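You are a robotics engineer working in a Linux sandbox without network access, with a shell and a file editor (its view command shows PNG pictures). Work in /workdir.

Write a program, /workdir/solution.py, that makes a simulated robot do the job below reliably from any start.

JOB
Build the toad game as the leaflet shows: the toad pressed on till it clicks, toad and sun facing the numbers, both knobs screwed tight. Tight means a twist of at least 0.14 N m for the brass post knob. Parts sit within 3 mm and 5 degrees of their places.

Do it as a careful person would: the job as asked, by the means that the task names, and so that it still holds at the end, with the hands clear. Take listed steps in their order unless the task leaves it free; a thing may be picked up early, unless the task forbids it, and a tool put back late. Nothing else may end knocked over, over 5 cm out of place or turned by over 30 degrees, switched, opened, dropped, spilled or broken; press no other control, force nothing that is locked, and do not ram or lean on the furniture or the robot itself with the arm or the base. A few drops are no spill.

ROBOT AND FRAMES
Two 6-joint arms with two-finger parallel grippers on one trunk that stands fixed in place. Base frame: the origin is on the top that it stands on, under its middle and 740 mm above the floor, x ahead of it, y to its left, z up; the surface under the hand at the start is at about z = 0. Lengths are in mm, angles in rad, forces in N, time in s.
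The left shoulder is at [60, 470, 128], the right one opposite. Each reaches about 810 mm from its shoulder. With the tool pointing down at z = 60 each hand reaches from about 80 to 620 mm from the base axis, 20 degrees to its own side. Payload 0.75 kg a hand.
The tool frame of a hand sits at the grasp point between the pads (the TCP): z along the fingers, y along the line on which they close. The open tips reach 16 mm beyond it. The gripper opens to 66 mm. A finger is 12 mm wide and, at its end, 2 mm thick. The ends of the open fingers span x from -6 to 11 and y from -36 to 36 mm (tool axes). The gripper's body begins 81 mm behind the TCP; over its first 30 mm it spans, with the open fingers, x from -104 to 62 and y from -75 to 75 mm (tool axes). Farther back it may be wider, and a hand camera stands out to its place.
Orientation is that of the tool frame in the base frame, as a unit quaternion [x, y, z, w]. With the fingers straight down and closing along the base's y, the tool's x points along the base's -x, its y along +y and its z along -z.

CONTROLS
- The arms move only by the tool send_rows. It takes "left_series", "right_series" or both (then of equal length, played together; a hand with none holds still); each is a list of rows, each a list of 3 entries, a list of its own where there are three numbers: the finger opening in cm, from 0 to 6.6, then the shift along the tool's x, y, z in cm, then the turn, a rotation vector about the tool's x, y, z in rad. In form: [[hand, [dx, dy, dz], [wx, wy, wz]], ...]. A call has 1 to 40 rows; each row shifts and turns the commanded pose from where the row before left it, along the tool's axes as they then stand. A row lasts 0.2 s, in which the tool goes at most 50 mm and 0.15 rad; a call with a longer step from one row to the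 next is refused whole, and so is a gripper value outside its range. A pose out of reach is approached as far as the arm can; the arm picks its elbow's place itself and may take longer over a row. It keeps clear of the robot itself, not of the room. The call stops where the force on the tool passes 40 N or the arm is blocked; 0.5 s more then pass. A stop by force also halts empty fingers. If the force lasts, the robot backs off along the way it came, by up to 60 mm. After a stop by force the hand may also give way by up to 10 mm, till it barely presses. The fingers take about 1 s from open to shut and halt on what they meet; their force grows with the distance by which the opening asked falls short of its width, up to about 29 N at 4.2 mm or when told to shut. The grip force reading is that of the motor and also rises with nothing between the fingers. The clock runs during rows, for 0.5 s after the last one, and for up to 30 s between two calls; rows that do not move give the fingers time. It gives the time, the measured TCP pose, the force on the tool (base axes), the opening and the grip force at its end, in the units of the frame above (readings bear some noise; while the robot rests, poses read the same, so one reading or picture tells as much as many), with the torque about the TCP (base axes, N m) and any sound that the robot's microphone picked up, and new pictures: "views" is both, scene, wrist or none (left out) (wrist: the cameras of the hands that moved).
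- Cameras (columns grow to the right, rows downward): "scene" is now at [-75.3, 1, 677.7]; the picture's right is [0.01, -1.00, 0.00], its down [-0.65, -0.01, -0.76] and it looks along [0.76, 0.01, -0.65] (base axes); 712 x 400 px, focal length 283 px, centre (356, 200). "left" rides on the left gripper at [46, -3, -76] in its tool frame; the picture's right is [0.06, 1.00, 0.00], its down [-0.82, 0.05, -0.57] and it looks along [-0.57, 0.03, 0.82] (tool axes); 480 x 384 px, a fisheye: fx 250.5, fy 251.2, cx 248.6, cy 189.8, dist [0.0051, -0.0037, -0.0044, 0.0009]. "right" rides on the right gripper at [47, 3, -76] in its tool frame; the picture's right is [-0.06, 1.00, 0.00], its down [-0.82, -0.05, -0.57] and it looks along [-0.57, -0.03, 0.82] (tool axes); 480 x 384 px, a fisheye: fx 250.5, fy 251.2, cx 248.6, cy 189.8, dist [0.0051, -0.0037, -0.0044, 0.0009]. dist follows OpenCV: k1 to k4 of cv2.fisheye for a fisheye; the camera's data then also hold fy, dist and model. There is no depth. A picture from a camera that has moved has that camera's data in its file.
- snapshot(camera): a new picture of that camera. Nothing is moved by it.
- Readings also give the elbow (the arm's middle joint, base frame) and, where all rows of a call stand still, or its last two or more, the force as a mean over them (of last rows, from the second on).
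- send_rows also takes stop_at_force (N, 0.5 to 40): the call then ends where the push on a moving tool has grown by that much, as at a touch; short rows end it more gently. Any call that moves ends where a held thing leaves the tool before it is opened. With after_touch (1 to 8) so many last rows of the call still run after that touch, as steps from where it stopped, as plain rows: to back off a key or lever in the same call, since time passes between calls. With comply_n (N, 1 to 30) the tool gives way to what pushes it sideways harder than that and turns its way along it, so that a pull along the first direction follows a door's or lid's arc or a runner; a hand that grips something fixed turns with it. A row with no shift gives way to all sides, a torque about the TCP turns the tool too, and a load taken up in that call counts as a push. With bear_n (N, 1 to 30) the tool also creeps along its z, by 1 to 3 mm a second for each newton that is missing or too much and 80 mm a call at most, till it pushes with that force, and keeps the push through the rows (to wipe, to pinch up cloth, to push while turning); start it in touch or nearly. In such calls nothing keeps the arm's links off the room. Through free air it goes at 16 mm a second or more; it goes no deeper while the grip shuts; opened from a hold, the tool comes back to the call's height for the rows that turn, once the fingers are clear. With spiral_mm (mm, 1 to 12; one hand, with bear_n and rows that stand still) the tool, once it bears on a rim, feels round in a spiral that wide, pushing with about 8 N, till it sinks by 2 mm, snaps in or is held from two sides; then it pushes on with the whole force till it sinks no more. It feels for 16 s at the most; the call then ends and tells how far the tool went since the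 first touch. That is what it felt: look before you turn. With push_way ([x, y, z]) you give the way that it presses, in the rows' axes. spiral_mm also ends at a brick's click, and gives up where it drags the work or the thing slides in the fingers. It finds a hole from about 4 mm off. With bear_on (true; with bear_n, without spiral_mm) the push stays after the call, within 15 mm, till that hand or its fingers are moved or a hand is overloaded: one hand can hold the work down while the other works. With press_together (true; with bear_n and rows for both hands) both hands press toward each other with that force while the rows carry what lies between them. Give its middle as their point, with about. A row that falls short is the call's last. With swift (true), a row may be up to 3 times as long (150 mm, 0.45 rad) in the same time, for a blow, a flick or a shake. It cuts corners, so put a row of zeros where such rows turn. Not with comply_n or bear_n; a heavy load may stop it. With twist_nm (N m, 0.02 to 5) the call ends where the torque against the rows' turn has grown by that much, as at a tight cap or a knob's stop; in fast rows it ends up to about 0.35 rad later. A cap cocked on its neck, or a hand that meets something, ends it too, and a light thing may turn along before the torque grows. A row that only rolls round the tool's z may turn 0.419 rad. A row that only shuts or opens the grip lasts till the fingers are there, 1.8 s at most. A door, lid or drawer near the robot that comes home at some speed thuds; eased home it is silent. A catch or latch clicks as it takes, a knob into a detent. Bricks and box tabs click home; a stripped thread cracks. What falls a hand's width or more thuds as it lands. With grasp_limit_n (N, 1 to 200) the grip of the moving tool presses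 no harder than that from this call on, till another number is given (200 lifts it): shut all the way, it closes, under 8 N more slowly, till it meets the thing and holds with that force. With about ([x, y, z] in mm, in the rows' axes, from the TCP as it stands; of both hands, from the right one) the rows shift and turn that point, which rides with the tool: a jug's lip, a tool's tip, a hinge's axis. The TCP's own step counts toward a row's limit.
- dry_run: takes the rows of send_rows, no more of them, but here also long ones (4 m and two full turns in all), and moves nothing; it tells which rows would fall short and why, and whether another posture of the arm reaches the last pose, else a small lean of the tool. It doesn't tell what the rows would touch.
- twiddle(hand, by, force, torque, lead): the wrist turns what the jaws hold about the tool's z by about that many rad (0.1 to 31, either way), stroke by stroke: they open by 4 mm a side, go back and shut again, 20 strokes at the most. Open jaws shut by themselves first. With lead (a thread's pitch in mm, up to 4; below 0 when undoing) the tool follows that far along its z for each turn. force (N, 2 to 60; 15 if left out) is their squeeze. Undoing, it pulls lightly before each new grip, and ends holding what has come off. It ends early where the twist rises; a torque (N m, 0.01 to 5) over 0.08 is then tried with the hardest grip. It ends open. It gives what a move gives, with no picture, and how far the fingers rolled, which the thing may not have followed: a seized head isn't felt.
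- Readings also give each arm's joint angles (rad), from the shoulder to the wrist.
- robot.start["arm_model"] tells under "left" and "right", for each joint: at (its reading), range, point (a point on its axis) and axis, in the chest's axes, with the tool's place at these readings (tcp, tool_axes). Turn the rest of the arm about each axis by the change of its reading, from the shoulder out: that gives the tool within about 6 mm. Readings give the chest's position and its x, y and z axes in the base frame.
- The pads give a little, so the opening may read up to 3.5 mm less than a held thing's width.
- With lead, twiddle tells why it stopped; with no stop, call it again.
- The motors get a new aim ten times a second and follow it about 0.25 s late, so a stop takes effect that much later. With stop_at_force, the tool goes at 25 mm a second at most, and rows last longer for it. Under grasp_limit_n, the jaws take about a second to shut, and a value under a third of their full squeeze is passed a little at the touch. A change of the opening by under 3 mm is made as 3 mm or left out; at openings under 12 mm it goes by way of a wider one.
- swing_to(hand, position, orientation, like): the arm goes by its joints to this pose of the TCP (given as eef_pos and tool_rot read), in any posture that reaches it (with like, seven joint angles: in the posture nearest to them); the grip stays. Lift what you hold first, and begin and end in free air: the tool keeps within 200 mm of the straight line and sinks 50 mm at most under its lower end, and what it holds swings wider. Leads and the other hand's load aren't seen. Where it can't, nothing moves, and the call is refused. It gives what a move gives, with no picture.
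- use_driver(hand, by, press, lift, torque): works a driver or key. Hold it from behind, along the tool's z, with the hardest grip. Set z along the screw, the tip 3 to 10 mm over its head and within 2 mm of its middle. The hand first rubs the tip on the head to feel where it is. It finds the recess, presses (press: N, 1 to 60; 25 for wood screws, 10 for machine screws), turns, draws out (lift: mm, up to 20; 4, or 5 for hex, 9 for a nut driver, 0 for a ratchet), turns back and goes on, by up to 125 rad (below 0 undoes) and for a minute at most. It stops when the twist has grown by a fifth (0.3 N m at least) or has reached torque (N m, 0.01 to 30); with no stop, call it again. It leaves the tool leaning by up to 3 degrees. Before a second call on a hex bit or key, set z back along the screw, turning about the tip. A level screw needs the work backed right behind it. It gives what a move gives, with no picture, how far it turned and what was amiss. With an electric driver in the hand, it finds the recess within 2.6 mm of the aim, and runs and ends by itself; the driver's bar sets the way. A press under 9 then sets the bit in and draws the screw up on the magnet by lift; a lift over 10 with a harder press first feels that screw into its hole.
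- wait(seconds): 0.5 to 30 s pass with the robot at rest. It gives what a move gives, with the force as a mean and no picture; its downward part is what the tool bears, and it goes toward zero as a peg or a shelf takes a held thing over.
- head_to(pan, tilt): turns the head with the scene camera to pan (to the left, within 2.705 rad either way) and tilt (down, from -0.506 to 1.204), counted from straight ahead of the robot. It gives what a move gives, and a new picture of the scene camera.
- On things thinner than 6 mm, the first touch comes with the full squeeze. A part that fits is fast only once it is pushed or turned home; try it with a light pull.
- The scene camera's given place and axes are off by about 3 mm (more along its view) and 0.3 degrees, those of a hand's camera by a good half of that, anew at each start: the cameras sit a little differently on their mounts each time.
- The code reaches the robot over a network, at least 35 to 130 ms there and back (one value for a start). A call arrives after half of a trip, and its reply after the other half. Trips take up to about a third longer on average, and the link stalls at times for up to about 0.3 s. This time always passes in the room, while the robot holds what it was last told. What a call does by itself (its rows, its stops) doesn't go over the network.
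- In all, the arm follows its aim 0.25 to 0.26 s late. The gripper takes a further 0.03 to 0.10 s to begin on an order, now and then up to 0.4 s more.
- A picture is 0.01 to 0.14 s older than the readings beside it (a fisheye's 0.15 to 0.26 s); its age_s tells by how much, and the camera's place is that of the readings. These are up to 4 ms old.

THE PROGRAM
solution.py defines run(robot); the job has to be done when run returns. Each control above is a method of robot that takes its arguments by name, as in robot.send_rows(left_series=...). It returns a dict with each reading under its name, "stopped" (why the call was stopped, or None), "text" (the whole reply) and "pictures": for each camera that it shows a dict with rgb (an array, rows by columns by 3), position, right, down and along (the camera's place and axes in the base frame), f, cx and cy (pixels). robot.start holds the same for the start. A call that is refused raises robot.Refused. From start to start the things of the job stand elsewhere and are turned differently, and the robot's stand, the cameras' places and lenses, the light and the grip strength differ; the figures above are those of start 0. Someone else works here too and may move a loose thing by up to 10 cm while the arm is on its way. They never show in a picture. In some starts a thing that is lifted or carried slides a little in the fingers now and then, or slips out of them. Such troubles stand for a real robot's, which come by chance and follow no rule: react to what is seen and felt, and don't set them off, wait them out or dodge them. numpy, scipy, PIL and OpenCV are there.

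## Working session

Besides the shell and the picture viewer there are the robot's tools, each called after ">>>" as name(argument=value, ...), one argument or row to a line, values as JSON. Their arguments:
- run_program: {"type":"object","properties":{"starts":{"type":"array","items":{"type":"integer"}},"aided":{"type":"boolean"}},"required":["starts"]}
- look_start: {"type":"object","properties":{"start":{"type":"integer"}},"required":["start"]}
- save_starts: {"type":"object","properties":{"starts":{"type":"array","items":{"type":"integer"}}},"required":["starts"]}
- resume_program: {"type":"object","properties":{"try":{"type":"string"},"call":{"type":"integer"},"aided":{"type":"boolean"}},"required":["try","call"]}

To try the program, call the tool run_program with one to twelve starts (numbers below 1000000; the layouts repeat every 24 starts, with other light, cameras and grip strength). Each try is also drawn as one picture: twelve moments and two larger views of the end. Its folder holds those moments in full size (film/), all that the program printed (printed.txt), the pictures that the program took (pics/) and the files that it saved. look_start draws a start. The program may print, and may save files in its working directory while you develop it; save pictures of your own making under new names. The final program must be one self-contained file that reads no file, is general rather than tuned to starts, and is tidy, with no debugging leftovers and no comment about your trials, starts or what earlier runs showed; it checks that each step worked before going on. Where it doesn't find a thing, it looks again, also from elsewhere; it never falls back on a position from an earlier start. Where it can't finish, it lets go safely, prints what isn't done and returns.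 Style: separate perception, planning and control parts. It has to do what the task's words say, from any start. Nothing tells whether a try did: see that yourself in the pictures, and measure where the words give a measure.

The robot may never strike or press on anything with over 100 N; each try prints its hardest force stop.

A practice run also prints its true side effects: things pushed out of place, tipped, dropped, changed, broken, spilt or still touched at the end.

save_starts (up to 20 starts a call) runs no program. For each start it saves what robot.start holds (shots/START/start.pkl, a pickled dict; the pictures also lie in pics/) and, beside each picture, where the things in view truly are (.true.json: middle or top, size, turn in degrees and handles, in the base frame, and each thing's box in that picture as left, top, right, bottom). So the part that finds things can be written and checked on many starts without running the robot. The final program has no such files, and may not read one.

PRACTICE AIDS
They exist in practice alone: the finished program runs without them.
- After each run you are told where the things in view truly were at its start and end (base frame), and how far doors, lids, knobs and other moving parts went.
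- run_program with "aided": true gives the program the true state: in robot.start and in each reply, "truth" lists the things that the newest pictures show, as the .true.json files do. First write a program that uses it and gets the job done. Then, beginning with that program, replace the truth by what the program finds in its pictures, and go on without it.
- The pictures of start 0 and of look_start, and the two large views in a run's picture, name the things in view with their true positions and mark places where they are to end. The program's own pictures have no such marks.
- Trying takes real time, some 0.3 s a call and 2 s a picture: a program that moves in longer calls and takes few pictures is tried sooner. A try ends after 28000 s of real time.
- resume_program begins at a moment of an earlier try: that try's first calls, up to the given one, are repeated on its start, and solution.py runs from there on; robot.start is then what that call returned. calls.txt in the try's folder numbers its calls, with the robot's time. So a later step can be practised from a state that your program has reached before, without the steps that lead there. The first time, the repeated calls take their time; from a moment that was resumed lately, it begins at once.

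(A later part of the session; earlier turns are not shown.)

```bash
cd /workdir; cat src/d_scene.py
```

```text
# How far a fit may move a thing: mm along and degrees about its own axes.
FLAT = ((30, 30, 0.02), (0.01, 0.01, 15))
SETTLED = ((2.5, 2.5, 0.02), (0.01, 0.01, 1.5))
RESTING, LEANING, FAST = (4.0, 5.0), (2.5, 2.0), (0.02, 0.02)
FURNITURE = ("cabinet", "board tray", "deck tray")
# The ways in which a small thing may lie on a spot.
RESTS = {
    "knob": np.eye(4), "wheel": turns(EZ, 10, 0, 170), "toad": turns(EZ, 12),
    "bridge": combos(turns(EZ, 10), [np.eye(4), shift(0, 18, 7.3) @ turn(EX, 94 * DEG)]),
}
# Where each small thing is looked for first: ranges of x and y.
HAUNTS = {"bridge": ((500, 740), (130, 520)), **dict.fromkeys(("toad", "wheel", "knob"), ((420, 720), (-550, -110)))}


class Grip:
    """What carries a held thing: the pads of a hand, between which it may slide and turn a little."""
    PLAY = ((2.5, 0.5, 2.5), (1.2, 4.0, 1.2))

    def __init__(self, arm):
        self.arm, self.link, self.width = arm, Link(shift(*PAD)), arm.opening

    def renew(self):
        """From now on the thing may sit otherwise in the fingers than earlier views show it."""
        self.link = Link(self.link.T)

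    @property
    def chain(self):
        return self.arm.chain + [self.link]

    @property
    def free(self):
        return {self.link: self.PLAY, **self.arm.free}


class Thing:
    """A thing of the job; its link leads from what carries it: the base, another thing or a grip."""

    def __init__(self, kind, T=np.eye(4), carrier=None):
        self.kind, self.shape = kind, SHAPES[kind]
        self.link, self.carrier, self.looseness = Link(T), carrier, SETTLED

    @property
    def chain(self):
        return ([] if self.carrier is None else self.carrier.chain) + [self.link]

    @property
    def T(self):
        return chain_pose(self.chain)

    @property
    def middle(self):
        return apply(self.T, self.shape.centre)

    @property
    def free(self):
        return {self.link: self.looseness, **({} if self.carrier is None else self.carrier.free)}

    @property
    def held(self):
        return isinstance(self.carrier, Grip)

    @property
    def in_hand(self):
        """The pose of a held thing in the tool's frame."""
        return self.carrier.link.T @ self.link.T

    def as_now(self):
        """The thing as a picture shows it: if it is held, a twin that stays behind when the arm moves on."""
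        if not self.held:
            return self
        twin = copy.copy(self)
        twin.carrier = copy.copy(self.carrier)
        twin.carrier.arm = copy.copy(self.carrier.arm)
        return twin

    def put(self, T):
        self.link.set(inv(chain_pose(self.chain[:-1])) @ T)

    def pass_to(self, carrier, looseness):
        T, self.carrier, self.looseness = self.T, carrier, looseness
        self.put(T)


class Spot:
    """A pose for a thing, which goes along with the thing that it is on."""

    def __init__(self, base, T):
        self.base, self.place = base, T if base is None else inv(base.T) @ T

    @property
    def T(self):
        return self.place if self.base is None else self.base.T @ self.place

    def tool(self, thing, height, aside=np.zeros(3)):
        """The tool's pose that has a held thing at a height over this pose."""
        return self.T @ shift(*aside + height * EZ) @ inv(thing.in_hand)

    def misses(self, thing):
        """Where the corners of a thing's footprint are, counted from where they should be."""
        low, high = thing.shape.low, thing.shape.high
        corners = np.array([(x, y, 0) for x in (low[0], high[0]) for y in (low[1], high[1])])
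        return min((apply(inv(self.T) @ thing.T @ S, corners) - corners for S in thing.shape.symmetries), key=norm)


def grid_poses(xs, ys, step):
    return combos(slide(EX, span(*xs, step)), slide(EY, span(*ys, step)))


class Scene:
    """What is known of the things on the table."""

    def __init__(self):
        self.things = []

    def all(self, *kinds):
        return [thing for thing in self.things if thing.kind in kinds]

    def one(self, kind):
        return self.all(kind)[0]

    def balance(self, view):
        """Takes the colour of the bare table as the picture's white, if enough of it shows."""
        points = grid_poses((100, 690), (-560, 560), 16)[:, :3, 3] + 0.5 * EZ
        colours = lookup(view.picture.rgb, view.pixels(points[view.in_sight(points)])).astype(float) + 2
        red, blue = np.log(colours[:, 0] / colours[:, 1]), np.log(colours[:, 2] / colours[:, 1])
        colours = colours[(np.abs(red - 0.11) < 0.14) & (np.abs(blue + 0.22) < 0.14) & (colours[:, 1] > 80)]
        if len(colours) >= 25:
            view.picture.white = np.median(colours / colours[:, 1:2], axis=0) * np.percentile(colours[:, 1], 60)

    @staticmethod
    def evidence(views, thing):
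        """How well the views bear out a thing's pose: the shares of its edges and of its colours."""
        matches = [EdgeMatch(view, thing) for view in views]
        for match in matches:
            match.seek(2)
        shares, areas = np.transpose([view.colour_share(thing) for view in views])
        plain = thing.kind in ("leaflet", "board tray", "deck tray")
        return support(matches), 1.0 if plain else shares @ areas / (areas.sum() + 5)

    def locate(self, thing, views, poses, looseness=FLAT, keep=4):
        """Puts a thing at the best of many poses (base frame), fitted to the views; returns the evidence for it."""
        for view in views:
            view.items = view.others(thing) + [thing.as_now()]
        trials = []
        for T in best_poses(views, thing, poses, keep):
            thing.put(T)
            fit([(view, thing) for view in views], {thing.link: looseness}, COARSE_FIT[1:])
            thing.link.accept(looseness)
            trials.append((self.evidence(views, thing), thing.link.home))
        evidence, T = max(trials, key=lambda trial: trial[0][0] + 0.6 * trial[0][1])
        thing.link.set(T)
        return evidence

    def find_in_hand(self, thing, views):
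        """Finds a thing that may have slid or turned in the fingers."""
        spins = turns(EZ, 7, -28, 28) if thing.kind == "toad" else np.eye(4)
        slides = combos(slide(EX, span(-12, 12, 3)), slide(EZ, span(-9, 15, 3)), turns(EY, 3, -30, 30))
        self.locate(thing, views, combos(chain_pose(thing.carrier.chain), slides, thing.link.T, spins), (1.5, 2.0))

    def ground(self, points):
        """The height of the flat surface that lies on top at each point, and the thing that it belongs to."""
        heights, owners = np.zeros(len(points)), np.full(len(points), None)
        for thing in self.all(*FURNITURE, "deck"):
            local, slab = apply(inv(thing.T), points), thing.shape.solids[0].corners
            top = thing.T[2, 3] + slab[:, 2].max()
            over = np.all(np.abs(local[:, :2]) < slab[:, :2].max(0), axis=1) & (heights < top) & (not thing.held)
            heights[over], owners[over] = top, thing
        return heights, owners

    def spots(self, xs, ys, step, without=()):
        """Points of the ground within a rectangle on which nothing known stands."""
        points = grid_poses(xs, ys, step)[:, :3, 3]
        points[:, 2] = self.ground(points)[0]
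        for thing in self.things:
            if thing not in without:
                points = points[thing.shape.depth(apply(inv(thing.T), points + 9 * EZ)) > 2]
        return points

    def search(self, thing, views, spots):
        """Looks for a small thing at many spots, in each way that it may lie; returns whether it was found."""
        colour = {"wheel": "yellow", "bridge": "chrome"}.get(thing.kind, "brass")
        middles, hints = spots + thing.shape.centre[2] * EZ, np.zeros(len(spots))
        for view in views:
            near = cv2.dilate(view.picture.colour_map(colour), np.ones((25, 25) if thing.kind == "bridge" else (5, 5), np.uint8))
            hints = np.maximum(hints, lookup(near, view.pixels(middles)) * view.in_sight(middles))
        spots = spots[hints > 0.4]
        if not len(spots):
            return False
        poses = combos(np.array([pose(position=spot) for spot in spots]), RESTS[thing.kind])
        edges, colours = self.locate(thing, views, poses, RESTING, keep=10)
        self.set_down(thing)
        return edges > 0.62 and colours > 0.45

    def set_down(self, thing):
        """Lets a thing rest on what lies under it: quite flat, if it nearly is."""
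        heights, owners = self.ground(thing.middle[None])
        level = tilt_of(thing.T) < 3 * DEG and abs(thing.T[2, 3] - heights[0]) < 2.5
        if level:
            thing.put(flat(*thing.T[:2, 3], yaw_of(thing.T), heights[0]))
        thing.pass_to(owners[0], SETTLED if level else LEANING)

    def find_large_things(self, view):
        """Finds the cabinet, the deck, the trays and the leaflet in a view of the whole table."""
        def find(kind, *factors):
            thing = Thing(kind)
            edges, colours = self.locate(thing, [view], combos(*factors), keep=6)
            if edges < 0.55 or colours < 0.35:
                raise Trouble(f"the {kind} was not found")
            self.things.append(thing)
            return thing

        self.things = []
        find("cabinet", grid_poses((380, 640), (-160, 160), 9), turns(EZ, 5))
        deck = find("deck", grid_poses((360, 600), (-450, -150), 8), turns(EZ, 5), shift(z=DECK_REST_Z))
        tray = find("deck tray", deck.T, grid_poses((-12, 12), (-68, -32), 4), turns(EZ, 2, -6, 6), shift(z=-DECK_REST_Z))
        deck.pass_to(tray, SETTLED)
        find("leaflet", grid_poses((130, 260), (-220, 220), 7), turns(EZ, 3, 60, 120))
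        tray = find("full board tray", grid_poses((420, 600), (180, 440), 7), turns(EZ, 4, 40, 140))
        tray.kind, tray.shape = "board tray", SHAPES["board tray"]
        boards = [Thing(kind, shift(0, y, TRAY_Z), tray) for kind, ys in RACKS.items() for y in ys]
        self.things += boards
        view.items += boards

    @staticmethod
    def orient(view, landmark, link, reach_deg):
        """Turns a link of the view's camera, which may be off by some degrees, till a landmark fits."""
        camera, start, trials = view.T, link.T, []
        pan, roll = span(-reach_deg, reach_deg, 0.6) * DEG, span(-reach_deg, reach_deg, 1.5) * DEG
        poses = combos(camera, turn(EX, pan), turn(EY, pan), turn(EZ, roll), inv(camera) @ landmark.T)
        before = chain_pose(view.chain[:view.chain.index(link)])
        for T in best_poses([view], landmark, poses, keep=4, blur=2.2):
            link.T = inv(before) @ landmark.T @ inv(T) @ before @ start
            trials.append((support(fit([(view, landmark)], {link: (15, reach_deg)}, COARSE_FIT)), link.T))
            link.T = start
        quality, link.T = max(trials, key=lambda trial: trial[0])
        return quality

    def sightings(self, views, reach=520):
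        """The pairs of a view and a thing that lies near enough before its camera."""
        pairs = []
        for view in views:
            for thing in (item for item in view.items if isinstance(item, Thing) and item.kind != "leaflet"):
                local = apply(inv(view.T), thing.middle)
                near = view.picture.lens is None or norm(local) < min(reach, 12 * thing.shape.radius)
                if near and local[2] > -thing.shape.radius:
                    pairs.append((view, thing))
        return pairs

    def refine(self, views, spreads=FINE_FIT, loose=()):
        """Fits the cameras and the things in sight to the views; `loose` frees more links, or frees them more."""
        sightings, free = self.sightings(views), {}
        for owner in [*views, *(thing for _, thing in sightings)]:
            free.update(owner.free)
        matches = fit(sightings, {**free, **dict(loose)}, spreads)
        for _, thing in sightings:
            for link, looseness in thing.free.items():
                link.accept(looseness)
        return matches
```

```bash
cd /workdir; cat src/e_kinematics.py src/f_planner.py
```

```text
# =============================================================================
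# PLANNING: kinematics, clearance and paths
# =============================================================================
def balls_along(start, end, radius):
    count = math.ceil(norm(np.subtract(end, start)) / (1.1 * radius)) + 1
    return [(*centre, radius) for centre in np.linspace(start, end, count)]


UPPER_BALLS = np.array(balls_along((0, 0, 70), (0, 0, 260), 25) + balls_along((10, 0, 295), UPPER_ARM, 38))
FOREARM_BALLS = np.array(balls_along((0, 0, 30), (0, 0, 60), 38) + balls_along((0, 0, 90), (0, 0, 180), 25)
                         + balls_along((0, 0, 210), (0, 0, 300), 38))
BODY_BALLS = np.array(balls_along((0, 0, -170), (0, 0, -130), 38) + balls_along((3, -52, -97), (3, 52, -97), 29)
                      + [(-78, 0, -126, 34), (-48, 0, -126, 22), (50, 0, -79, 17), (32, 0, -82, 13)])
FINGER_BALLS = np.array([(x, 0.1 * (14 - z) + radius, z, radius) for z, xs, radius in (
    (14, (-4, 0.5, 5, 9.5), 1.8), (10, (-4, 1, 6, 10.5), 2.0), (5, (-3.5, 1.5, 6.5, 11), 2.5), (-1, (-3, 4.5, 12), 3.2),
    (-8, (-3, 4.5, 12), 4.0), (-16, (-5, 4, 13), 5.0), (-26, (-7, 4, 15), 6.2), (-38, (-10, 3, 16), 7.8),
    (-52, (-14, 3, 21), 9.5), (-68, (-7, 12), 11.5)) for x in xs])


def finger_balls(opening):
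    return np.vstack([(FINGER_BALLS + (0, opening / 2, 0, 0)) * (1, side, 1, 1) for side in SIGNS])


@functools.cache
def shape_balls(shape):
    """Points of a shape's skin and edges, far enough apart to be few."""
    points = np.vstack([shape.corners, shape.point, shape.skin])
    _, first = np.unique(np.round(points / max(7.0, shape.radius / 7)), axis=0, return_index=True)
    return np.c_[points[first], np.zeros(len(first))]


class Figure:
    """An arm as balls: links and body with a safety margin, fingers at an opening, and what they hold."""
    LINK_MARGIN, BODY_MARGIN = 8.0, 3.0

    def __init__(self, linkage, opening, load=None, grip=None):
        self.linkage = linkage
        hand = [BODY_BALLS + (0, 0, 0, self.BODY_MARGIN), finger_balls(opening)]
        if load is not None:
            balls = shape_balls(load)
            hand.append(np.c_[apply(grip, balls[:, :3]), balls[:, 3]])
        margin = (0, 0, 0, self.LINK_MARGIN)
        self.groups = {1: UPPER_BALLS + margin, 2: FOREARM_BALLS + margin, 6: np.vstack(hand)}
        self.radii = np.concatenate([balls[:, 3] for balls in self.groups.values()])

    def centres(self, q):
        frames = self.linkage.frames(q)
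        return np.concatenate([apply(frames[k], balls[:, :3]) for k, balls in self.groups.items()], axis=-2)


class Obstacles:
    """The table, shapes at poses as their boxes, and balls."""
    FAR = 40.0

    def __init__(self, placed, balls=None):
        self.groups = [(inv(T), shape, inv(shape.box_poses)) for shape, T in placed]
        self.balls = balls

    def gaps(self, centres, radii):
        """The free space round each ball, told up to FAR."""
        points, radii = centres.reshape(-1, 3), np.broadcast_to(radii, centres.shape[:-1]).ravel()
        gaps = np.minimum(points[:, 2] - radii, self.FAR)
        for back, shape, box_backs in self.groups:
            local = apply(back, points)
            outside = np.maximum(np.maximum(shape.low - local, local - shape.high), 0)
            near = np.flatnonzero(np.linalg.norm(outside, axis=1) - radii < gaps)
            if len(near):
                beyond = np.abs(apply(box_backs, local[near])) - shape.box_halves[:, None]
                distance = np.linalg.norm(np.maximum(beyond, 0), axis=2) + np.minimum(beyond.max(2), 0)
                gaps[near] = np.minimum(gaps[near], distance.min(0) - radii[near])
        if self.balls is not None:
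            gaps = np.minimum(gaps, (cdist(points, self.balls[:, :3]) - self.balls[:, 3]).min(1) - radii)
        return gaps.reshape(centres.shape[:-1])

    def floor(self, points):
        """The height of the highest surface over or under each point."""
        heights = np.zeros(len(points))
        for back, shape, _ in self.groups:
            tops = apply(back, np.c_[points[:, :2], np.full(len(points), 400.0)])
            for solid in shape.solids:
                enter, leave = solid.crossing(tops, -back[None, :3, 2])
                local = tops - enter[:, None] * back[:3, 2]
                met = enter < leave
                for x, y, radius, _, _ in shape.holes:
                    met &= np.hypot(local[:, 0] - x, local[:, 1] - y) > radius
                heights[met] = np.maximum(heights[met], 400 - enter[met])
        return heights

    def clearance(self, figure, qs):
        """The least free space round the figure in each posture; -inf for a posture that is nan."""
        qs = np.atleast_2d(qs)
        least = np.full(len(qs), -np.inf)
        valid = np.flatnonzero(np.isfinite(qs).all(1))
        for k in range(0, len(valid), 64):
            batch = valid[k:k + 64]
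            least[batch] = self.gaps(figure.centres(qs[batch]), figure.radii).min(1)
        return least


def joint_distance(a, b):
    """About how far the arm's farthest point travels between two postures."""
    return np.linalg.norm((a - b) * JOINT_WEIGHT, axis=-1)


def joint_line(a, b, spacing=10.0):
    return np.linspace(a, b, math.ceil(joint_distance(a, b) / spacing) + 2)


def plan_path(figure, obstacles, start, goal, margin=16.0, rounds=400):
    """Postures from start to goal between which straight joint moves are free; None if none are found.

    The margin fades in from what the two ends have themselves.
    """
    at_start, at_goal = np.minimum(obstacles.clearance(figure, np.array([start, goal])) - 1.0, margin)

    def free(a, b):
        line = joint_line(a, b)
        needed = np.minimum(margin, np.minimum(at_start + 0.12 * joint_distance(line, start), at_goal + 0.12 * joint_distance(line, goal)))
        return all(np.all(obstacles.clearance(figure, line[k::step]) >= needed[k::step]) for k, step in ((2, 4), (0, 4), (1, 2)))

    def raised(q):
        postures = figure.linkage.joints(np.array([moved(figure.linkage.tool(q), h * EZ) for h in (40, 80, 130)]))
        return [p for p in (*postures, q - (0, 0.12, 0, 0, 0, 0), q - (0, 0.3, 0, 0, 0, 0)) if np.isfinite(p).all()]

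    if free(start, goal):
        return [start, goal]
    random = np.random.default_rng(0)
    trees = [[[start]], [[goal]]]
    seeds = [q for pair in itertools.zip_longest(raised(start), raised(goal)) for q in pair if q is not None]
    for k in range(rounds):
        spread = np.array([0.3, 0.25, 0.3, 0.4, 0.3, 0.5]) * (1 + k / 100)
        sample = start + random.random() * (goal - start) + spread * random.normal(size=6) - (0, 0.25, 0, 0, 0, 0)
        sample = seeds[k] if k < len(seeds) else np.clip(sample, JOINT_LOW, JOINT_HIGH)
        if obstacles.clearance(figure, sample)[0] < min(margin, max(at_start, at_goal)):
            continue
        branches = []
        for tree in trees:
            nearest = sorted(tree, key=lambda branch: joint_distance(branch[-1], sample))[:2]
            branches.append(next((branch + [sample] for branch in nearest if free(branch[-1], sample)), None))
            tree += [branches[-1]] if branches[-1] else []
        if all(branches):
            path, k = branches[0] + branches[1][-2::-1], 0
            while k < len(path) - 2:
                if free(path[k], path[k + 2]):
                    del path[k + 1]
                else:
                    k += 1
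            return path
    return None
def edge_information(view, item):
    """What a view would tell of an item's pose: 6 x 6, for shifts and for turns times its radius."""
    index, extent = view.edges(item)
    shape = item.shape
    sight = shape.point[index] - apply(inv(item.T), view.T[:3, 3])
    across = unit(np.cross(shape.direction[index], sight))
    rows = np.c_[across, np.cross(shape.point[index] - shape.centre, across) / shape.radius]
    rows *= view.picture.focal[0] / np.linalg.norm(sight, axis=1)[:, None]
    return rows.T @ (rows * extent[:, None]) / 10


POST_OPENING, POST_RISE, BACK_OFF, LIFT = 44.0, 55.0, 50.0, 25.0


def glide(A, B, swing=None, spacing=12.0):
    """Upright poses from A to B; the yaw changes by `swing`, or else the short way."""
    swing = wrap(yaw_of(B) - yaw_of(A)) if swing is None else swing
    count = math.ceil(max(norm(B[:2, 3] - A[:2, 3]), 170 * abs(swing)) / spacing) + 1
    poses = turn(EZ, yaw_of(A) + np.linspace(0, swing, count))
    poses[:, :2, 3] = np.linspace(A[:2, 3], B[:2, 3], count)
    return poses


def leading(flags):
    """How many of the flags along the last axis are true before the first false one."""
    return np.cumprod(flags, axis=-1).sum(-1)


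class Planner:
    """Chooses postures, paths and grasps for the arms among the things of the scene."""
    GAZE = 17 * DEG

    def __init__(self, scene, arms):
        self.scene, self.arms = scene, arms

    def other(self, arm):
        return self.arms[arm is self.arms[0]]

    def obstacles(self, arm=None, without=(), later=()):
        """What stands on the table; with an arm, also the other arm and its load, now and in later postures."""
        placed = [(thing.shape, thing.T) for thing in self.scene.things if not thing.held and thing not in without]
        if arm is None:
            return Obstacles(placed)
        other = self.other(arm)
        figure = other.figure(without)
        return Obstacles(placed, np.vstack([np.c_[figure.centres(q), figure.radii] for q in (other.posture, *later)]))

    def path(self, arm, goal):
        figure, obstacles = arm.figure(), self.obstacles(arm)
        return plan_path(figure, obstacles, arm.posture, goal) if obstacles.clearance(figure, goal)[0] > -2 else None

    def rise(self, arm):
        """By how much a hand has to go straight up for what it holds to be clear."""
        heights, obstacles = span(LIFT, 85, 5), self.obstacles()
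        load = apply(arm.load.T, shape_balls(arm.load.shape)[:, :3])
        gaps = obstacles.gaps(load + heights[:, None, None] * EZ, 0.0).min(1)
        return heights[np.argmax(np.minimum(gaps, 7))]

    def gazes(self, arm, target, distances, lowest_deg, later=()):
        """Postures, clear of everything, in which the hand's camera has a point in the open part of its picture."""
        cameras = combos(pose(position=target), turns(EZ, 24), turns(EY, 13, 90 + lowest_deg, 180), turns(EZ, 30),
                         slide(-EZ, distances), turn(EX, -self.GAZE))
        postures = arm.linkage.joints(cameras @ inv(arm.mount.T))
        postures = postures[np.isfinite(postures).all(1) & (np.abs(postures[:, 3]) < 1.5)]
        postures = postures[np.random.default_rng(0).permutation(len(postures))[:500]]
        return postures[self.obstacles(arm, later=later).clearance(arm.figure(), postures) > 22]

    def viewpoint(self, arm, things, distances, lowest_deg, unlike=(), known=0.0, tries=30):
        """The posture from which the arm's camera tells most of some things, with a bonus for differing from others."""
        postures = self.gazes(arm, np.mean([thing.middle for thing in things], axis=0), distances, lowest_deg)
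        if not len(postures):
            return None
        costs = joint_distance(postures, arm.posture) / 500
        if len(unlike):
            costs = -np.min([np.linalg.norm(postures - q, axis=1) for q in unlike], axis=0) * 3
        order = np.argsort(costs[:4 * tries])[:tries]
        items = self.scene.things + self.other(arm).items()

        def gain(posture):
            view = View(arm.picture, [Link(arm.linkage.tool(posture)), arm.mount], items, arm.blind())
            return np.mean([np.linalg.slogdet(np.eye(6) + known + edge_information(view, thing))[1] for thing in things]) / 2

        return postures[max(order, key=lambda k: gain(postures[k]) - costs[k])]

    def watch_post(self, arm, thing, target, later=(), known=0.0):
        """The posture from which the arm's camera adds most to what is known of a thing and of what lies round a point."""
        near = 85 + thing.shape.radius * 0.7
        postures = self.gazes(arm, target, (near, near + 30, near + 70), 15, later)
        postures = postures[np.argsort(joint_distance(postures[:150], arm.posture))[:60]]
        items = self.scene.things + self.other(arm).items()

        def gain(posture):
            view = View(arm.picture, [Link(arm.linkage.tool(posture)), arm.mount], items, arm.blind())
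            blur = np.trace(np.linalg.inv(np.eye(6) + known + edge_information(view, thing)))
            return -math.log(blur) - joint_distance(posture, arm.posture) / 700

        return max(postures, key=gain, default=None)

    def outlook(self, arm, points):
        """The posture from which the arm's camera sees most of many points of the ground."""
        postures = self.gazes(arm, points.mean(0), (210, 260, 310), 50)[:24]
        items = self.scene.things + self.other(arm).items()

        def seen(posture):
            view = View(arm.picture, [Link(arm.linkage.tool(posture)), arm.mount], items, arm.blind())
            return np.mean(view.shows_well(points)) - joint_distance(posture, arm.posture) / 8000

        return max(postures, key=seen, default=None)

    def crowding(self, poses):
        """For poses of the cabinet: how far it would push into the trays, and three times that for other things."""
        worst = np.zeros(len(poses))
        for thing in self.scene.things:
            if thing.kind != "cabinet" and thing.carrier is None:
                tray = thing.kind in FURNITURE
                points = apply(thing.T, shape_balls(thing.shape)[:, :3] if thing.kind in RESTS else thing.shape.point[::3])
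                points = points[(points[:, 2] < STUD_Z) & (np.abs(points[:, 1] - poses[0, 1, 3]) < 300)]
                if len(points):
                    inside = np.min(SHAPES["cabinet"].high[:2] - np.abs(apply(inv(poses), points)[..., :2]), axis=2).max(1)
                    worst += np.maximum(inside + 2, 0) if tray else 3 * np.maximum(inside + 8, 0)
        return worst

    def cabinet_tracks(self, goal):
        """Tracks along which the cabinet can slide to a goal: to a spot with room, round there, and on; the best first."""
        start, tracks = self.scene.one("cabinet").T, []
        short = wrap(yaw_of(goal) - yaw_of(start))
        spots = [start, goal, *grid_poses((0, 120), (-45, 45), 15) @ goal]
        for swing in (short, short - math.copysign(2 * math.pi, short))[:1 + (abs(short) > 140 * DEG)]:
            options = []
            for spot in spots:
                first, last = (flat(*spot[:2, 3], yaw_of(T)) for T in (start, goal))
                track = np.vstack([glide(start, first), glide(first, last, swing)[1:], glide(last, goal)[1:]])
                options.append((self.crowding(track[::2]).max() + 0.25 * len(track) + 0.03 * spot[0, 3], track))
            tracks.append(min(options, key=lambda option: option[0])[1])
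        return tracks

    def post_grips(self, track):
        """Grips on two posts, one for each arm, with which the cabinet can go farthest along a track; and how far."""
        cabinet, choices = self.scene.one("cabinet"), []
        grips = pinches([shift(*post, POST_Z - 20) for post in POSTS], (0, 90, 180, 270), (0, 20, -20))
        others, everything = self.obstacles(without=[cabinet]), self.obstacles()
        for arm in self.arms:
            figure, tools = Figure(arm.linkage, POST_OPENING), track[None] @ grips[:, None]
            postures, above = (arm.linkage.joints(moved(tools, height * EZ)) for height in (0, POST_RISE))
            steady = np.abs(np.diff(postures, axis=1, prepend=postures[:, :1])).max(2) < 0.35
            steady[:, 0] &= np.minimum(everything.clearance(figure, postures[:, 0]), everything.clearance(figure, above[:, 0])) > 3
            counts = leading(steady & np.isfinite(above).all(2))
            counts = [leading(others.clearance(figure, q[:count]) > 6) for q, count in zip(postures, counts)]
            choices.append([(count, grip, figure.centres(q[:count]), figure.radii) for count, grip, q in zip(counts, grips, postures) if count > 1])
        best, most = (0, None), 0
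        pairs = sorted(itertools.product(*choices), key=lambda pair: -min(pair[0][0], pair[1][0]))
        for (count_a, grip_a, balls_a, radii), (count_b, grip_b, balls_b, _) in pairs:
            lean = 0.5 * (grip_a[2, 2] + grip_b[2, 2] + 2) / (1 - math.cos(20 * DEG))
            if min(count_a, count_b) - lean > most and norm(grip_a[:2, 3] - grip_b[:2, 3]) > 100:
                count = leading([np.min(cdist(a, b) - radii - radii[:, None]) > 12 for a, b in zip(balls_a, balls_b)])
                if count - lean > most:
                    best, most = (count, (grip_a, grip_b)), count - lean
        return best
```

```bash
cd /workdir; cat src/g_routes.py
```

```text
Grasp = collections.namedtuple("Grasp", "pose width gape cost")
Hold = collections.namedtuple("Hold", "arm grasp cost")
Route = collections.namedtuple("Route", "cost hold way target taker", defaults=[None])


def pinches(places, yaws_deg, tilts_deg):
    """Tool poses that pinch from above at places: the line of closing is y turned by a yaw, and the hand leans about it."""
    return combos(places, turn(EZ, np.multiply(yaws_deg, DEG)), turn(EY, math.pi + np.multiply(tilts_deg, DEG)), shift(*-PAD))


def board_pinches(shape):
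    """Pinches on a board's faces, along its upper and lower edge, and across it for when it lies flat."""
    yaws = (0, 180)[:3 - len(shape.symmetries)]
    reach = shape.high[0] - 17
    for x in np.linspace(-reach, reach, 9):
        top = 200 - shape.hit(np.array([x, 0, 200.0]), -EZ[None])[0]
        yield pinches(shift(x, 0, top - 12), yaws, span(-75, 75, 15)), 6.0, 20.0, abs(x) / 80
        yield pinches(shift(x, 0, 12), yaws, span(90, 270, 30)), 6.0, 20.0, abs(x) / 80 + 1
        if top < 56 and abs(x) < 1 or top < 41:
            for face in SIGNS:
                lying = shift(x, 4.5 * face, top / 2) @ turn(EX, -face * math.pi / 2)
                yield pinches(lying, yaws, (0, 20, -20)), top, 16.0, abs(x) / 40 + 2


def part_pinches(kind):
    """Families of pinches on a thing: poses, width, spare opening, cost."""
    if kind == "deck":
        for z, cost in ((17.2, 0), (19, 1.5)):
            yield pinches(shift(0, 30, z), (0, 180), span(-30, 30, 7.5)), 14.0, 18.0, cost
    elif kind == "toad":
        for z, cost in ((11.5, 0), (14, 0.3)):
            for skew in (0, 12, -12, 24, -24):
                yield pinches(shift(z=z), (90 + skew, 270 + skew), span(-40, 40, 10)), 45.2, 20.0, cost + abs(skew) / 8
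    elif kind == "wheel":
        for z, roll, cost in ((11, 0, 0), (13, 0, 0.5), (15, 0, 1.5), (14, 12, 2.5), (14, -12, 2.5)):
            yield pinches(shift(z=z) @ turn(EX, roll * DEG), 0, span(-40, 40, 10)), 21.6, 18.0, cost
        yield pinches(shift(z=WHEEL_HUB_Z) @ turn(EX, math.pi / 4) @ shift(z=11), (0, 180), span(-20, 20, 10)), 2.8, 13.0, 2
    elif kind == "knob":
        for z, cost in ((9.5, 0), (11.5, 0.5)):
            yield pinches(shift(z=z), 0, span(-50, 50, 10)) @ shift(PAD[0]), 25.4, 16.0, cost
        yield pinches(shift(z=5), 0, span(60, 300, 30)), 25.4, 16.0, 2
        yield pinches(shift(z=9.3) @ turn(EX, math.pi / 2), (0, 180), (0, 30, -30)), 18.7, 16.0, 3
    elif kind == "bridge":
        yield pinches(shift(z=33), 0, span(-50, 50, 10)), 11.8, 18.0, 0
        for side, back in itertools.product(SIGNS, (2.5, 5.5)):
            foot = shift(26 * side, 0, 6.4)
            yield combos(foot, turns(EY, 20), pinches(shift(z=back), 0, 0)), 14.7, 16.0, 1.5 + back / 5
            yield combos(foot, turns(EZ, 45, -45, 45), turns(EX, 15, -150, 150), pinches(shift(z=back), 90, 0)), 14.7, 14.0, 1.5 + back / 5
    else:
        yield from board_pinches(SHAPES[kind])


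@functools.cache
def grasps_of(kind):
    """The ways to take a thing, but for its symmetries, in which the open hand gets to it untouched."""
    grasps, shape = [], SHAPES[kind]
    for poses, width, spare, cost in part_pinches(kind):
        gape = min(width + spare, OPEN)
        balls = np.vstack([BODY_BALLS, finger_balls(width + (8 if kind == "toad" else 3))])
        for T in poses:
            if min(np.min(shape.depth(apply(T @ shift(z=-back), balls[:, :3])) - balls[:, 3]) for back in (0, 10, 20)) > -0.5:
                grasps.append(Grasp(T, width, gape, cost))
    return grasps


def strain(postures):
    """How awkward postures are: near the joints' ends, or stretched out."""
    room = np.minimum(postures - JOINT_LOW, JOINT_HIGH - postures)
    return np.sum(np.exp(-room / 0.12), axis=-1) + 3 * np.exp(-room[..., 2] / 0.25)


def awkwardness(kind, grasp):
    """How ill a grasp suits the fitting of an upright thing."""
    lever, lean = norm(apply(grasp.pose, PAD)[:2]), math.acos(np.clip(-grasp.pose[2, 2], -1, 1))
    if kind == "knob":
        return 0.0 if lean < 7 * DEG and norm(apply(grasp.pose, PAD * EZ)[:2]) < 3 else math.inf
    return lever / 12 * (kind != "deck") + (lean / (25 * DEG)) ** 2


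class Router:
    """Finds the cheapest way of a thing to its goal: in one hand, by way of a resting place, or from hand to hand."""
    REST_COST, HANDOVER_COST, DETOUR_COST = 7.0, 7.0, 14.0

    def __init__(self, planner, thing, goal, depth):
        self.planner, self.thing, self.goal, self.depth = planner, thing, goal, depth
        self.arms, self.obstacles = planner.arms, planner.obstacles(without=[thing])
        self.grasps = list(grasps_of(thing.kind))
        if thing.held:
            width = thing.carrier.width
            self.grasps.append(Grasp(inv(thing.in_hand), width, min(width + 14, OPEN), 0.0))
        self.poses = np.array([grasp.pose for grasp in self.grasps])
        self.symmetries = np.array(thing.shape.symmetries)
        self.takes = np.array([grasp.cost for grasp in self.grasps])
        self.retakes = np.where(np.arange(len(self.grasps)) < len(grasps_of(thing.kind)), self.takes, np.inf)

    def holds(self, T, rise, checked=True):
        """For the thing at a pose, by arm and grasp: what it costs to be there, and which symmetry does best."""
        tools = combos(T, self.symmetries, self.poses)
        gapes = np.tile([grasp.gape for grasp in self.grasps], len(self.symmetries))
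        costs = np.full((2, len(tools)), np.inf)
        down = np.flatnonzero(tools[:, 2, 2] < -0.4)
        stages = np.array([tools[down], tools[down] @ shift(z=-BACK_OFF), moved(tools[down], rise * EZ)])
        for arm, cost in zip(self.arms, costs):
            postures = arm.linkage.joints(stages)
            sound = np.abs(postures - postures[0]).max(axis=(0, 2)) < 0.8
            cost[down[sound]] = strain(postures[:, sound]).max(0) + 2 * (1 + tools[down[sound], 2, 2])
            for gape in set(gapes[down[sound]]) if checked else ():
                figure, mine = Figure(arm.linkage, gape), sound & (gapes[down] == gape)
                gaps = self.obstacles.gaps(figure.centres(postures[0, mine]), figure.radii)
                tips = figure.radii < 2.6
                gap = np.minimum(gaps[:, tips].min(1) + 0.5, gaps[:, ~tips].min(1))
                gap[gap > 0] = np.minimum(gap[gap > 0], self.obstacles.clearance(figure, postures[1, mine][gap > 0]) - 2)
                cost[down[mine]] += np.where(gap > 1, 5 * np.exp(-gap / 2.5), np.inf)
        costs = costs.reshape(2, len(self.symmetries), -1)
        return costs.min(1), costs.argmin(1)

    def hold(self, a, g, symmetry=0, cost=0.0):
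        grasp = self.grasps[g]
        return Hold(self.arms[a], grasp._replace(pose=self.symmetries[symmetry] @ grasp.pose), cost)

    def rests(self):
        """Upright poses on flat ground with room all round."""
        shape, scene = self.thing.shape, self.planner.scene
        if self.thing.kind not in RESTS:
            return []
        spots = scene.spots((290, 620), (-400, 400), 15, without=[self.thing])
        radius = np.linalg.norm(shape.corners[:, :2], axis=1).max() + 10
        rim = spots[:, None] + np.c_[ring(radius, 12), np.zeros(12)]
        level = np.abs(self.obstacles.floor(rim.reshape(-1, 3)).reshape(-1, 12) - spots[:, 2:]).max(1) < 1
        spots, chosen = spots[level & (np.abs(self.obstacles.floor(spots) - spots[:, 2]) < 1)], []
        for spot in sorted(spots, key=lambda spot: abs(spot[1]) + spot[0]):
            if all(norm(spot - other) > 14 + 0.12 * abs(spot[1]) + 20 * (spot[2] < 30) for other in chosen):
                chosen.append(spot)
        yaws = np.eye(4) if self.thing.kind == "knob" else turns(EZ, 45, 0, 359 / min(len(shape.symmetries), 2))
        return [T for spot in chosen[:70] for T in combos(pose(position=spot), yaws)]

    def by_rest(self, starts, ends):
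        """By arm and grasp: the cost of going on by way of a resting place, and that place."""
        def onward(T, checked):
            costs, symmetries = self.holds(T, LIFT, checked)
            return costs + self.REST_COST + np.min(costs + self.retakes + ends), symmetries

        best, places = np.full(ends.shape, np.inf), np.zeros((*ends.shape, 4, 4))
        hopes = [(np.min(starts + onward(T, False)[0]), T) for T in self.rests()]
        for hope, T in sorted(hopes, key=lambda pair: pair[0])[:60]:
            if hope >= np.min(starts + best):
                break
            costs, symmetries = onward(T, True)
            better = costs < best
            best[better], places[better] = costs[better], T @ self.symmetries[symmetries[better]]
        return best, places

    def apart(self, giver, taker):
        """Whether two hands can hold the thing together, and each can back off."""
        def balls(grasp):
            hand = np.vstack([BODY_BALLS, finger_balls(grasp.gape), finger_balls(grasp.width)[:16]])
            return apply(grasp.pose, hand[:, :3]), hand[:, 3], grasp.pose[:3, 2]

        (a, radii, way_a), (b, _, way_b) = balls(giver), balls(taker)
        needed = (radii + np.minimum(radii, 7))[:, None] + radii + np.minimum(radii, 7)
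        return all(np.all(cdist(a - back_a * way_a, b - back_b * way_b) > needed) for back_a, back_b in ((0, 0), (25, 0), (0, 25)))

    def meeting(self, giver, taker):
        """The cost and the pose at which the thing best passes from one hold to the other."""
        spins = np.array([pose(R) for R in Rotation.random(500, random_state=0).as_matrix()])
        spots = [shift(x, y, z) for x in (390, 470) for y in (-90, 0, 90) for z in (200, 270)]
        poses = combos(spots, np.vstack([turns(EZ, 10), spins]), shift(*-self.thing.shape.centre))
        costs, postures, figures = np.zeros(len(poses)), [], []
        for hold in (giver, taker):
            tools = poses @ hold.grasp.pose
            q = hold.arm.linkage.joints(np.array([tools, tools @ shift(z=-BACK_OFF)]))
            sound = np.abs(q[0] - q[1]).max(1) < 0.6
            costs += np.where(sound, strain(q).max(0) + 1.5 * (1 + tools[:, 2, 2]) + 0.4 * np.abs(q[0, :, 3]), np.inf)
            postures.append(q)
            figures.append(Figure(hold.arm.linkage, hold.grasp.gape, self.thing.shape, inv(hold.grasp.pose)))
        costs += poses[:, 2, 3] / 200
        for k in np.argsort(costs)[:40]:
            if costs[k] < np.inf and all(self.obstacles.clearance(figure, q[:, k]).min() > 25 for figure, q in zip(figures, postures)):
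                a, b = (figure.centres(q[0, k])[:len(UPPER_BALLS) + len(FOREARM_BALLS)] for figure, q in zip(figures, postures))
                if cdist(a, b).min() > 110:
                    return costs[k] / 2, poses[k]
        return np.inf, None

    def by_handover(self, starts, symmetries, ends):
        pairs = [(starts[a, i] + ends[1 - a, j], a, i, j) for a in (0, 1)
                 for i in np.flatnonzero(starts[a] < np.inf) for j in np.flatnonzero(ends[1 - a] < np.inf)]
        best, tried = Route(np.inf, None, None, None), 0
        for cost, a, i, j in sorted(pairs)[:6000]:
            if cost + self.HANDOVER_COST + 2 > best.cost or tried > 30:
                break
            giver = self.hold(a, i, symmetries[a, i])
            for taker in (self.hold(1 - a, j, k) for k in range(0, len(self.symmetries), len(self.symmetries) // 9 + 1)):
                if self.apart(giver.grasp, taker.grasp):
                    tried += 1
                    extra, T = self.meeting(giver, taker)
                    if cost + self.HANDOVER_COST + extra < best.cost:
                        best = Route(cost + self.HANDOVER_COST + extra, giver, "hand over", T, taker)
        return best

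    def route(self):
        """The hold to begin with and what to do with it next: fit the thing, rest it or hand it over."""
        thing = self.thing
        if thing.held:
            starts, symmetries = np.full((2, len(self.grasps)), np.inf), np.zeros((2, len(self.grasps)), int)
            starts[self.arms.index(thing.carrier.arm), -1] = 0
        else:
            starts, symmetries = self.holds(thing.T, LIFT)
            starts += self.takes
        ends, turned = self.holds(self.goal, self.depth + 15)
        ends += [awkwardness(thing.kind, grasp) for grasp in self.grasps]

        def cheapest(way, costs, targets):
            a, g = np.unravel_index(np.argmin(starts + costs), costs.shape)
            return Route(starts[a, g] + costs[a, g], self.hold(a, g, symmetries[a, g]), way, targets[a, g])

        routes = [cheapest("fit", ends, self.goal @ self.symmetries[turned])]
        if routes[0].cost > starts.min() + ends.min() + self.REST_COST:
            leans = np.array([1 + grasp.pose[2, 2] for grasp in self.grasps])
            detours = np.minimum(ends, self.DETOUR_COST + 4 * leans + np.minimum(ends.min(1, keepdims=True), self.DETOUR_COST))
            routes.append(cheapest("rest", *self.by_rest(starts, detours)))
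            routes.append(self.by_handover(starts, symmetries, detours + self.retakes))
        best = min(routes, key=lambda route: route.cost)
        if best.cost == np.inf:
            raise Trouble(f"there is no way to bring the {thing.kind} to its place")
        return best
```

```bash
cd /workdir; cat src/h_station.py
```

```text
# =============================================================================
# CONTROL: the arms and cameras
# =============================================================================
class Arm:
    """One arm: its readings, what is believed of its true pose, and what it holds.

    The true pose follows from the read joint angles, their constant errors, and a drift that holds
    near the posture in which it was last seen. Postures are true joint angles.
    """
    SAG = 1e-3 * np.array([0, 19, 8, 0, 1, 0])
    FRICTION = 1e-3 * np.array([3.0, 13, 9, 4.2, 4.5, 3.5])
    DRIFT_MM, DRIFT_DEG, DRIFT_REACH, DRIFT_SHARED = 2.0, 0.5, 350.0, 45.0

    def __init__(self, side, start):
        self.side = side
        self.linkage = Linkage(np.add(start["chest position"], start["arm_model"][side]["point"][1]))
        self.errors = [Link(np.eye(4)) for _ in JOINT_AXES]
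        self.picture, self.commanded, self.adrift = Picture(start["pictures"][side]), self.reported(start), True
        self.nominal_mount = inv(self.commanded) @ self.picture.reported
        self.mount, self.drift = Link(self.nominal_mount), Link(np.eye(4))
        self.lags = np.array([self.SAG + self.FRICTION, self.SAG - self.FRICTION])
        self.read, self.drift_origin, self.anchor = np.zeros(6), np.zeros(6), (np.zeros(6), np.eye(4))
        self.asked, self.load, self._blinds = OPEN, None, {}
        self.note(start)

    def reported(self, reply):
        return pose(Rotation.from_quat(reply[self.side + "_tool_rot"]).as_matrix(), reply[self.side + "_eef_pos"])

    def note(self, reply):
        self.opening, self.force = reply[self.side + "_grip_width"], np.array(reply[self.side + "_force"])
        self.note_pose(self.reported(reply))

    def note_pose(self, T):
        read = self.linkage.joints(T, limited=False)
        if joint_distance(read, self.read) < 0.15:
            return
        drift, self.read = self.drift_at(read + self.offsets), read
        if joint_distance(self.posture, self.drift_origin) > self.DRIFT_SHARED:
            self.drift, self.drift_origin = Link(drift), self.posture
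        joints = [Link(length @ turn(axis, angle)) for length, axis, angle in zip(self.linkage.lengths, JOINT_AXES, self.linkage.signs * read)]
        self.chain = [*itertools.chain(*zip(joints, self.errors)), Link(shift(z=HAND)), self.drift]

    @property
    def offsets(self):
        return self.linkage.signs * [rotvec(link.T) @ axis for link, axis in zip(self.errors, JOINT_AXES)]

    @property
    def posture(self):
        return self.read + self.offsets

    @property
    def T(self):
        return chain_pose(self.chain)

    def _kept(self, posture):
        return math.exp(-(joint_distance(posture, self.anchor[0]) / self.DRIFT_REACH) ** 2)

    def drift_at(self, posture):
        if self.drift.covariance.any():
            self.anchor = (self.posture, self.drift.T)
        return blend(np.eye(4), self.anchor[1], self._kept(posture))

    @property
    def free(self):
        doubt = math.sqrt(1 - 0.85 * self._kept(self.posture) ** 2) if not self.drift.covariance.any() else 1.0
        return {self.drift: (self.DRIFT_MM * doubt, self.DRIFT_DEG * doubt)}

    def posture_for(self, T):
        """The posture that brings the tool truly to a pose."""
        rough = self.linkage.joints(T, limited=False)
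        return self.linkage.joints(T @ inv(self.drift_at(rough)), limited=False)

    def figure(self, without=()):
        opening = max(self.opening, self.asked)
        if self.load is None or self.load in without:
            return Figure(self.linkage, opening)
        return Figure(self.linkage, opening, self.load.shape, self.load.in_hand)

    def items(self):
        hand = hand_shape(2 * round(self.opening / 2))
        return [Item(UPPER_ARM_SHAPE, self.chain[:4]), Item(FOREARM_SHAPE, self.chain[:6]), Item(hand, self.chain)]

    def blind(self):
        """Where the fingers stand in the picture of the hand's camera."""
        key = round(self.opening)
        if key not in self._blinds:
            fingers = Item(Shape(finger_solids(key), 8.0), [])
            depth = View(self.picture, [self.mount]).depth_map([fingers], step=2)
            self._blinds[key] = cv2.dilate(np.isfinite(depth).astype(np.uint8), np.ones((9, 9), np.uint8))
        return self._blinds[key]

    def commands(self, postures):
        """The poses to command so that the joints, which lag by their friction, pass through these postures."""
        lag = self.read - self.linkage.joints(self.commanded, limited=False)
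        rest, self.ways, course = self.read, np.zeros(6), []
        for goal in postures - self.offsets:
            moving = np.abs(goal - rest) * JOINT_WEIGHT > 0.15
            self.ways = np.where(moving, np.sign(goal - rest), self.ways)
            lag = np.where(moving, np.where(goal > rest, self.lags[1], self.lags[0]), lag)
            rest = np.where(moving, goal, rest)
            course.append(rest - lag)
        return self.linkage.tool(np.array(course))

    def learn(self, goal):
        """Corrects the joints' lags by how far a free move has missed its goal."""
        miss = np.clip(self.posture - goal, -0.012, 0.012)
        self.lags += 0.5 * miss * np.array([self.ways < 0, self.ways > 0])


def eased(effort):
    """The shares of a move that are done after each row, for a move that would take so many rows at full pace."""
    count = max(1, math.floor(effort))
    while True:
        k = np.arange(count)
        speeds = np.minimum(1, np.minimum(k + 1, count - k) / 3)
        if speeds.sum() >= effort:
            return np.cumsum(speeds) / speeds.sum()
        count += 1


class Station:
    """The robot: it plays motions and takes views."""
    MM_PER_RAD, CALM_S = 290.0, 0.5

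    def __init__(self, robot, scene):
        self.robot, self.scene = robot, scene
        self.arms = [Arm(side, robot.start) for side in ("left", "right")]
        self.head, self.whites, self.swaying, self.sounds = Link(np.eye(4)), {}, False, ""

    def note(self, reply):
        self.swaying = True
        self.sounds += "".join(line for line in reply["text"].splitlines() if line.startswith("heard"))
        for arm in self.arms:
            arm.note(reply)
        return reply

    def look(self, arm=None):
        """A view through a hand's camera, or through the scene camera."""
        camera = "scene" if arm is None else arm.side
        if self.swaying or any(other.load for other in self.arms):
            self.note(self.robot.wait(seconds=self.CALM_S))
            self.swaying = False
        picture = Picture(self.robot.snapshot(camera=camera)["pictures"][camera])
        if arm is not None:
            arm.note_pose(picture.reported @ inv(arm.nominal_mount))
        items = [thing.as_now() for thing in self.scene.things]
        items += [item for other in self.arms if other is not arm for item in other.items()]
        if arm is None:
            view = View(picture, [Link(picture.reported), Link(self.head.T)], items)
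            view.free = {view.chain[1]: (1.0, 0.1)}
        else:
            view = View(picture, arm.chain + [arm.mount], items, arm.blind(), arm.free)
        picture.white = self.whites.get(camera, picture.white)
        self.scene.balance(view)
        self.whites[camera] = picture.white
        return view

    def turn_head(self, pan, tilt):
        self.note(self.robot.head_to(pan=pan, tilt=tilt))

    def play(self, courses, **options):
        """Commands the arms through poses, one a row; returns why they stopped short, if they did."""
        series = {}
        for arm, course in courses.items():
            steps = [step_between(A, B) for A, B in zip([arm.commanded, *course], course)]
            series[arm] = np.array(steps)
        excess = np.max([np.maximum(np.linalg.norm(steps[:, :3], axis=1) / 49, np.linalg.norm(steps[:, 3:], axis=1) / 0.147)
                         for steps in series.values()], axis=0)
        for arm, course in courses.items():
            poses = [blend(A, B, share) for A, B, parts in zip([arm.commanded, *course], course, np.floor(excess).astype(int) + 1)
                     for share in np.arange(parts + 1)[1:] / parts]
            series[arm] = [step_between(A, B) for A, B in zip([arm.commanded, *poses], poses)]
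        for first in range(0, len(poses), 40):
            rows = {arm.side + "_series": [[arm.asked / 10, (step[:3] / 10).tolist(), step[3:].tolist()] for step in steps[first:first + 40]]
                    for arm, steps in series.items()}
            reply = self.note(self.robot.send_rows(**rows, **options))
            if reply["stopped"]:
                for arm in courses:
                    arm.commanded, arm.adrift = arm.reported(reply), True
                return reply["stopped"]
        for arm, course in courses.items():
            arm.commanded = course[-1]
        return None

    def recentre(self, arm):
        """Makes the commanded pose known again; the hand has to be in free air."""
        goal = arm.read - arm.SAG
        T = arm.linkage.tool(goal)
        self.note(self.robot.swing_to(hand=arm.side, position=T[:3, 3].tolist(), like=np.insert(goal, 2, 0).tolist(),
                                      orientation=Rotation.from_matrix(T[:3, :3]).as_quat().tolist()))
        arm.commanded, arm.adrift = T, False

    def follow(self, paths, pace=32.0, free=True, **options):
        """Moves the arms along closely spaced postures, at a pace in mm a row; returns why they stopped short."""
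        efforts = []
        for arm, path in paths.items():
            tools = arm.linkage.tool(path)
            angles = Rotation.from_matrix((inv(tools[:-1]) @ tools[1:])[:, :3, :3]).magnitude()
            efforts += [np.linalg.norm(np.diff(tools[:, :3, 3], axis=0), axis=1), angles * self.MM_PER_RAD]
        marks = np.r_[0, np.cumsum(np.max(efforts, axis=0) + 1e-6)] / pace
        times = eased(marks[-1]) * marks[-1]
        courses = {arm: arm.commands(np.array([np.interp(times, marks, joint) for joint in path.T]).T) for arm, path in paths.items()}
        stopped = self.play(courses, **options)
        for arm, path in paths.items() if free and not stopped else ():
            arm.learn(path[-1])
        return stopped

    def line(self, arm, T):
        """Postures along which the tool goes straight from where it is to a pose."""
        distance, angle = gap_between(arm.T, T)
        start, goal = arm.linkage.tool(arm.posture), arm.linkage.tool(arm.posture_for(T))
        shares = np.linspace(0, 1, 2 + int(max(distance, angle * self.MM_PER_RAD) / 5))
        return arm.linkage.joints(np.array([blend(start, goal, share) for share in shares]), limited=False)

    def settle(self, arm, T, point=PAD, tolerance=0.5, tries=4):
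        """Brings the tool straight to a pose, and corrects till a point of it is there; returns by how much it misses."""
        for attempt in range(tries + 1):
            miss = max(norm(apply(arm.T, point) - apply(T, point)), 60 * gap_between(arm.T, T)[1])
            if miss < tolerance or attempt == tries:
                return miss
            if self.follow({arm: self.line(arm, T)}, pace=16.0):
                raise Trouble(f"the {arm.side} hand met something")

    def relax(self, arm):
        """Takes the strain off a hand that presses on something, without moving it."""
        if arm.adrift:
            self.recentre(arm)
        else:
            self.play({arm: [arm.linkage.tool(arm.read - arm.SAG)]})

    def bear(self, arm, force, rows=10, **options):
        """Pushes straight down with a force."""
        self.play({arm: [arm.commanded] * rows}, bear_n=force, push_way=(-arm.T[2, :3]).tolist(), **options)
        arm.adrift = True

    def set_fingers(self, arms, opening):
        for arm in arms:
            arm.asked = opening
        self.play({arm: [arm.commanded] for arm in arms})
```

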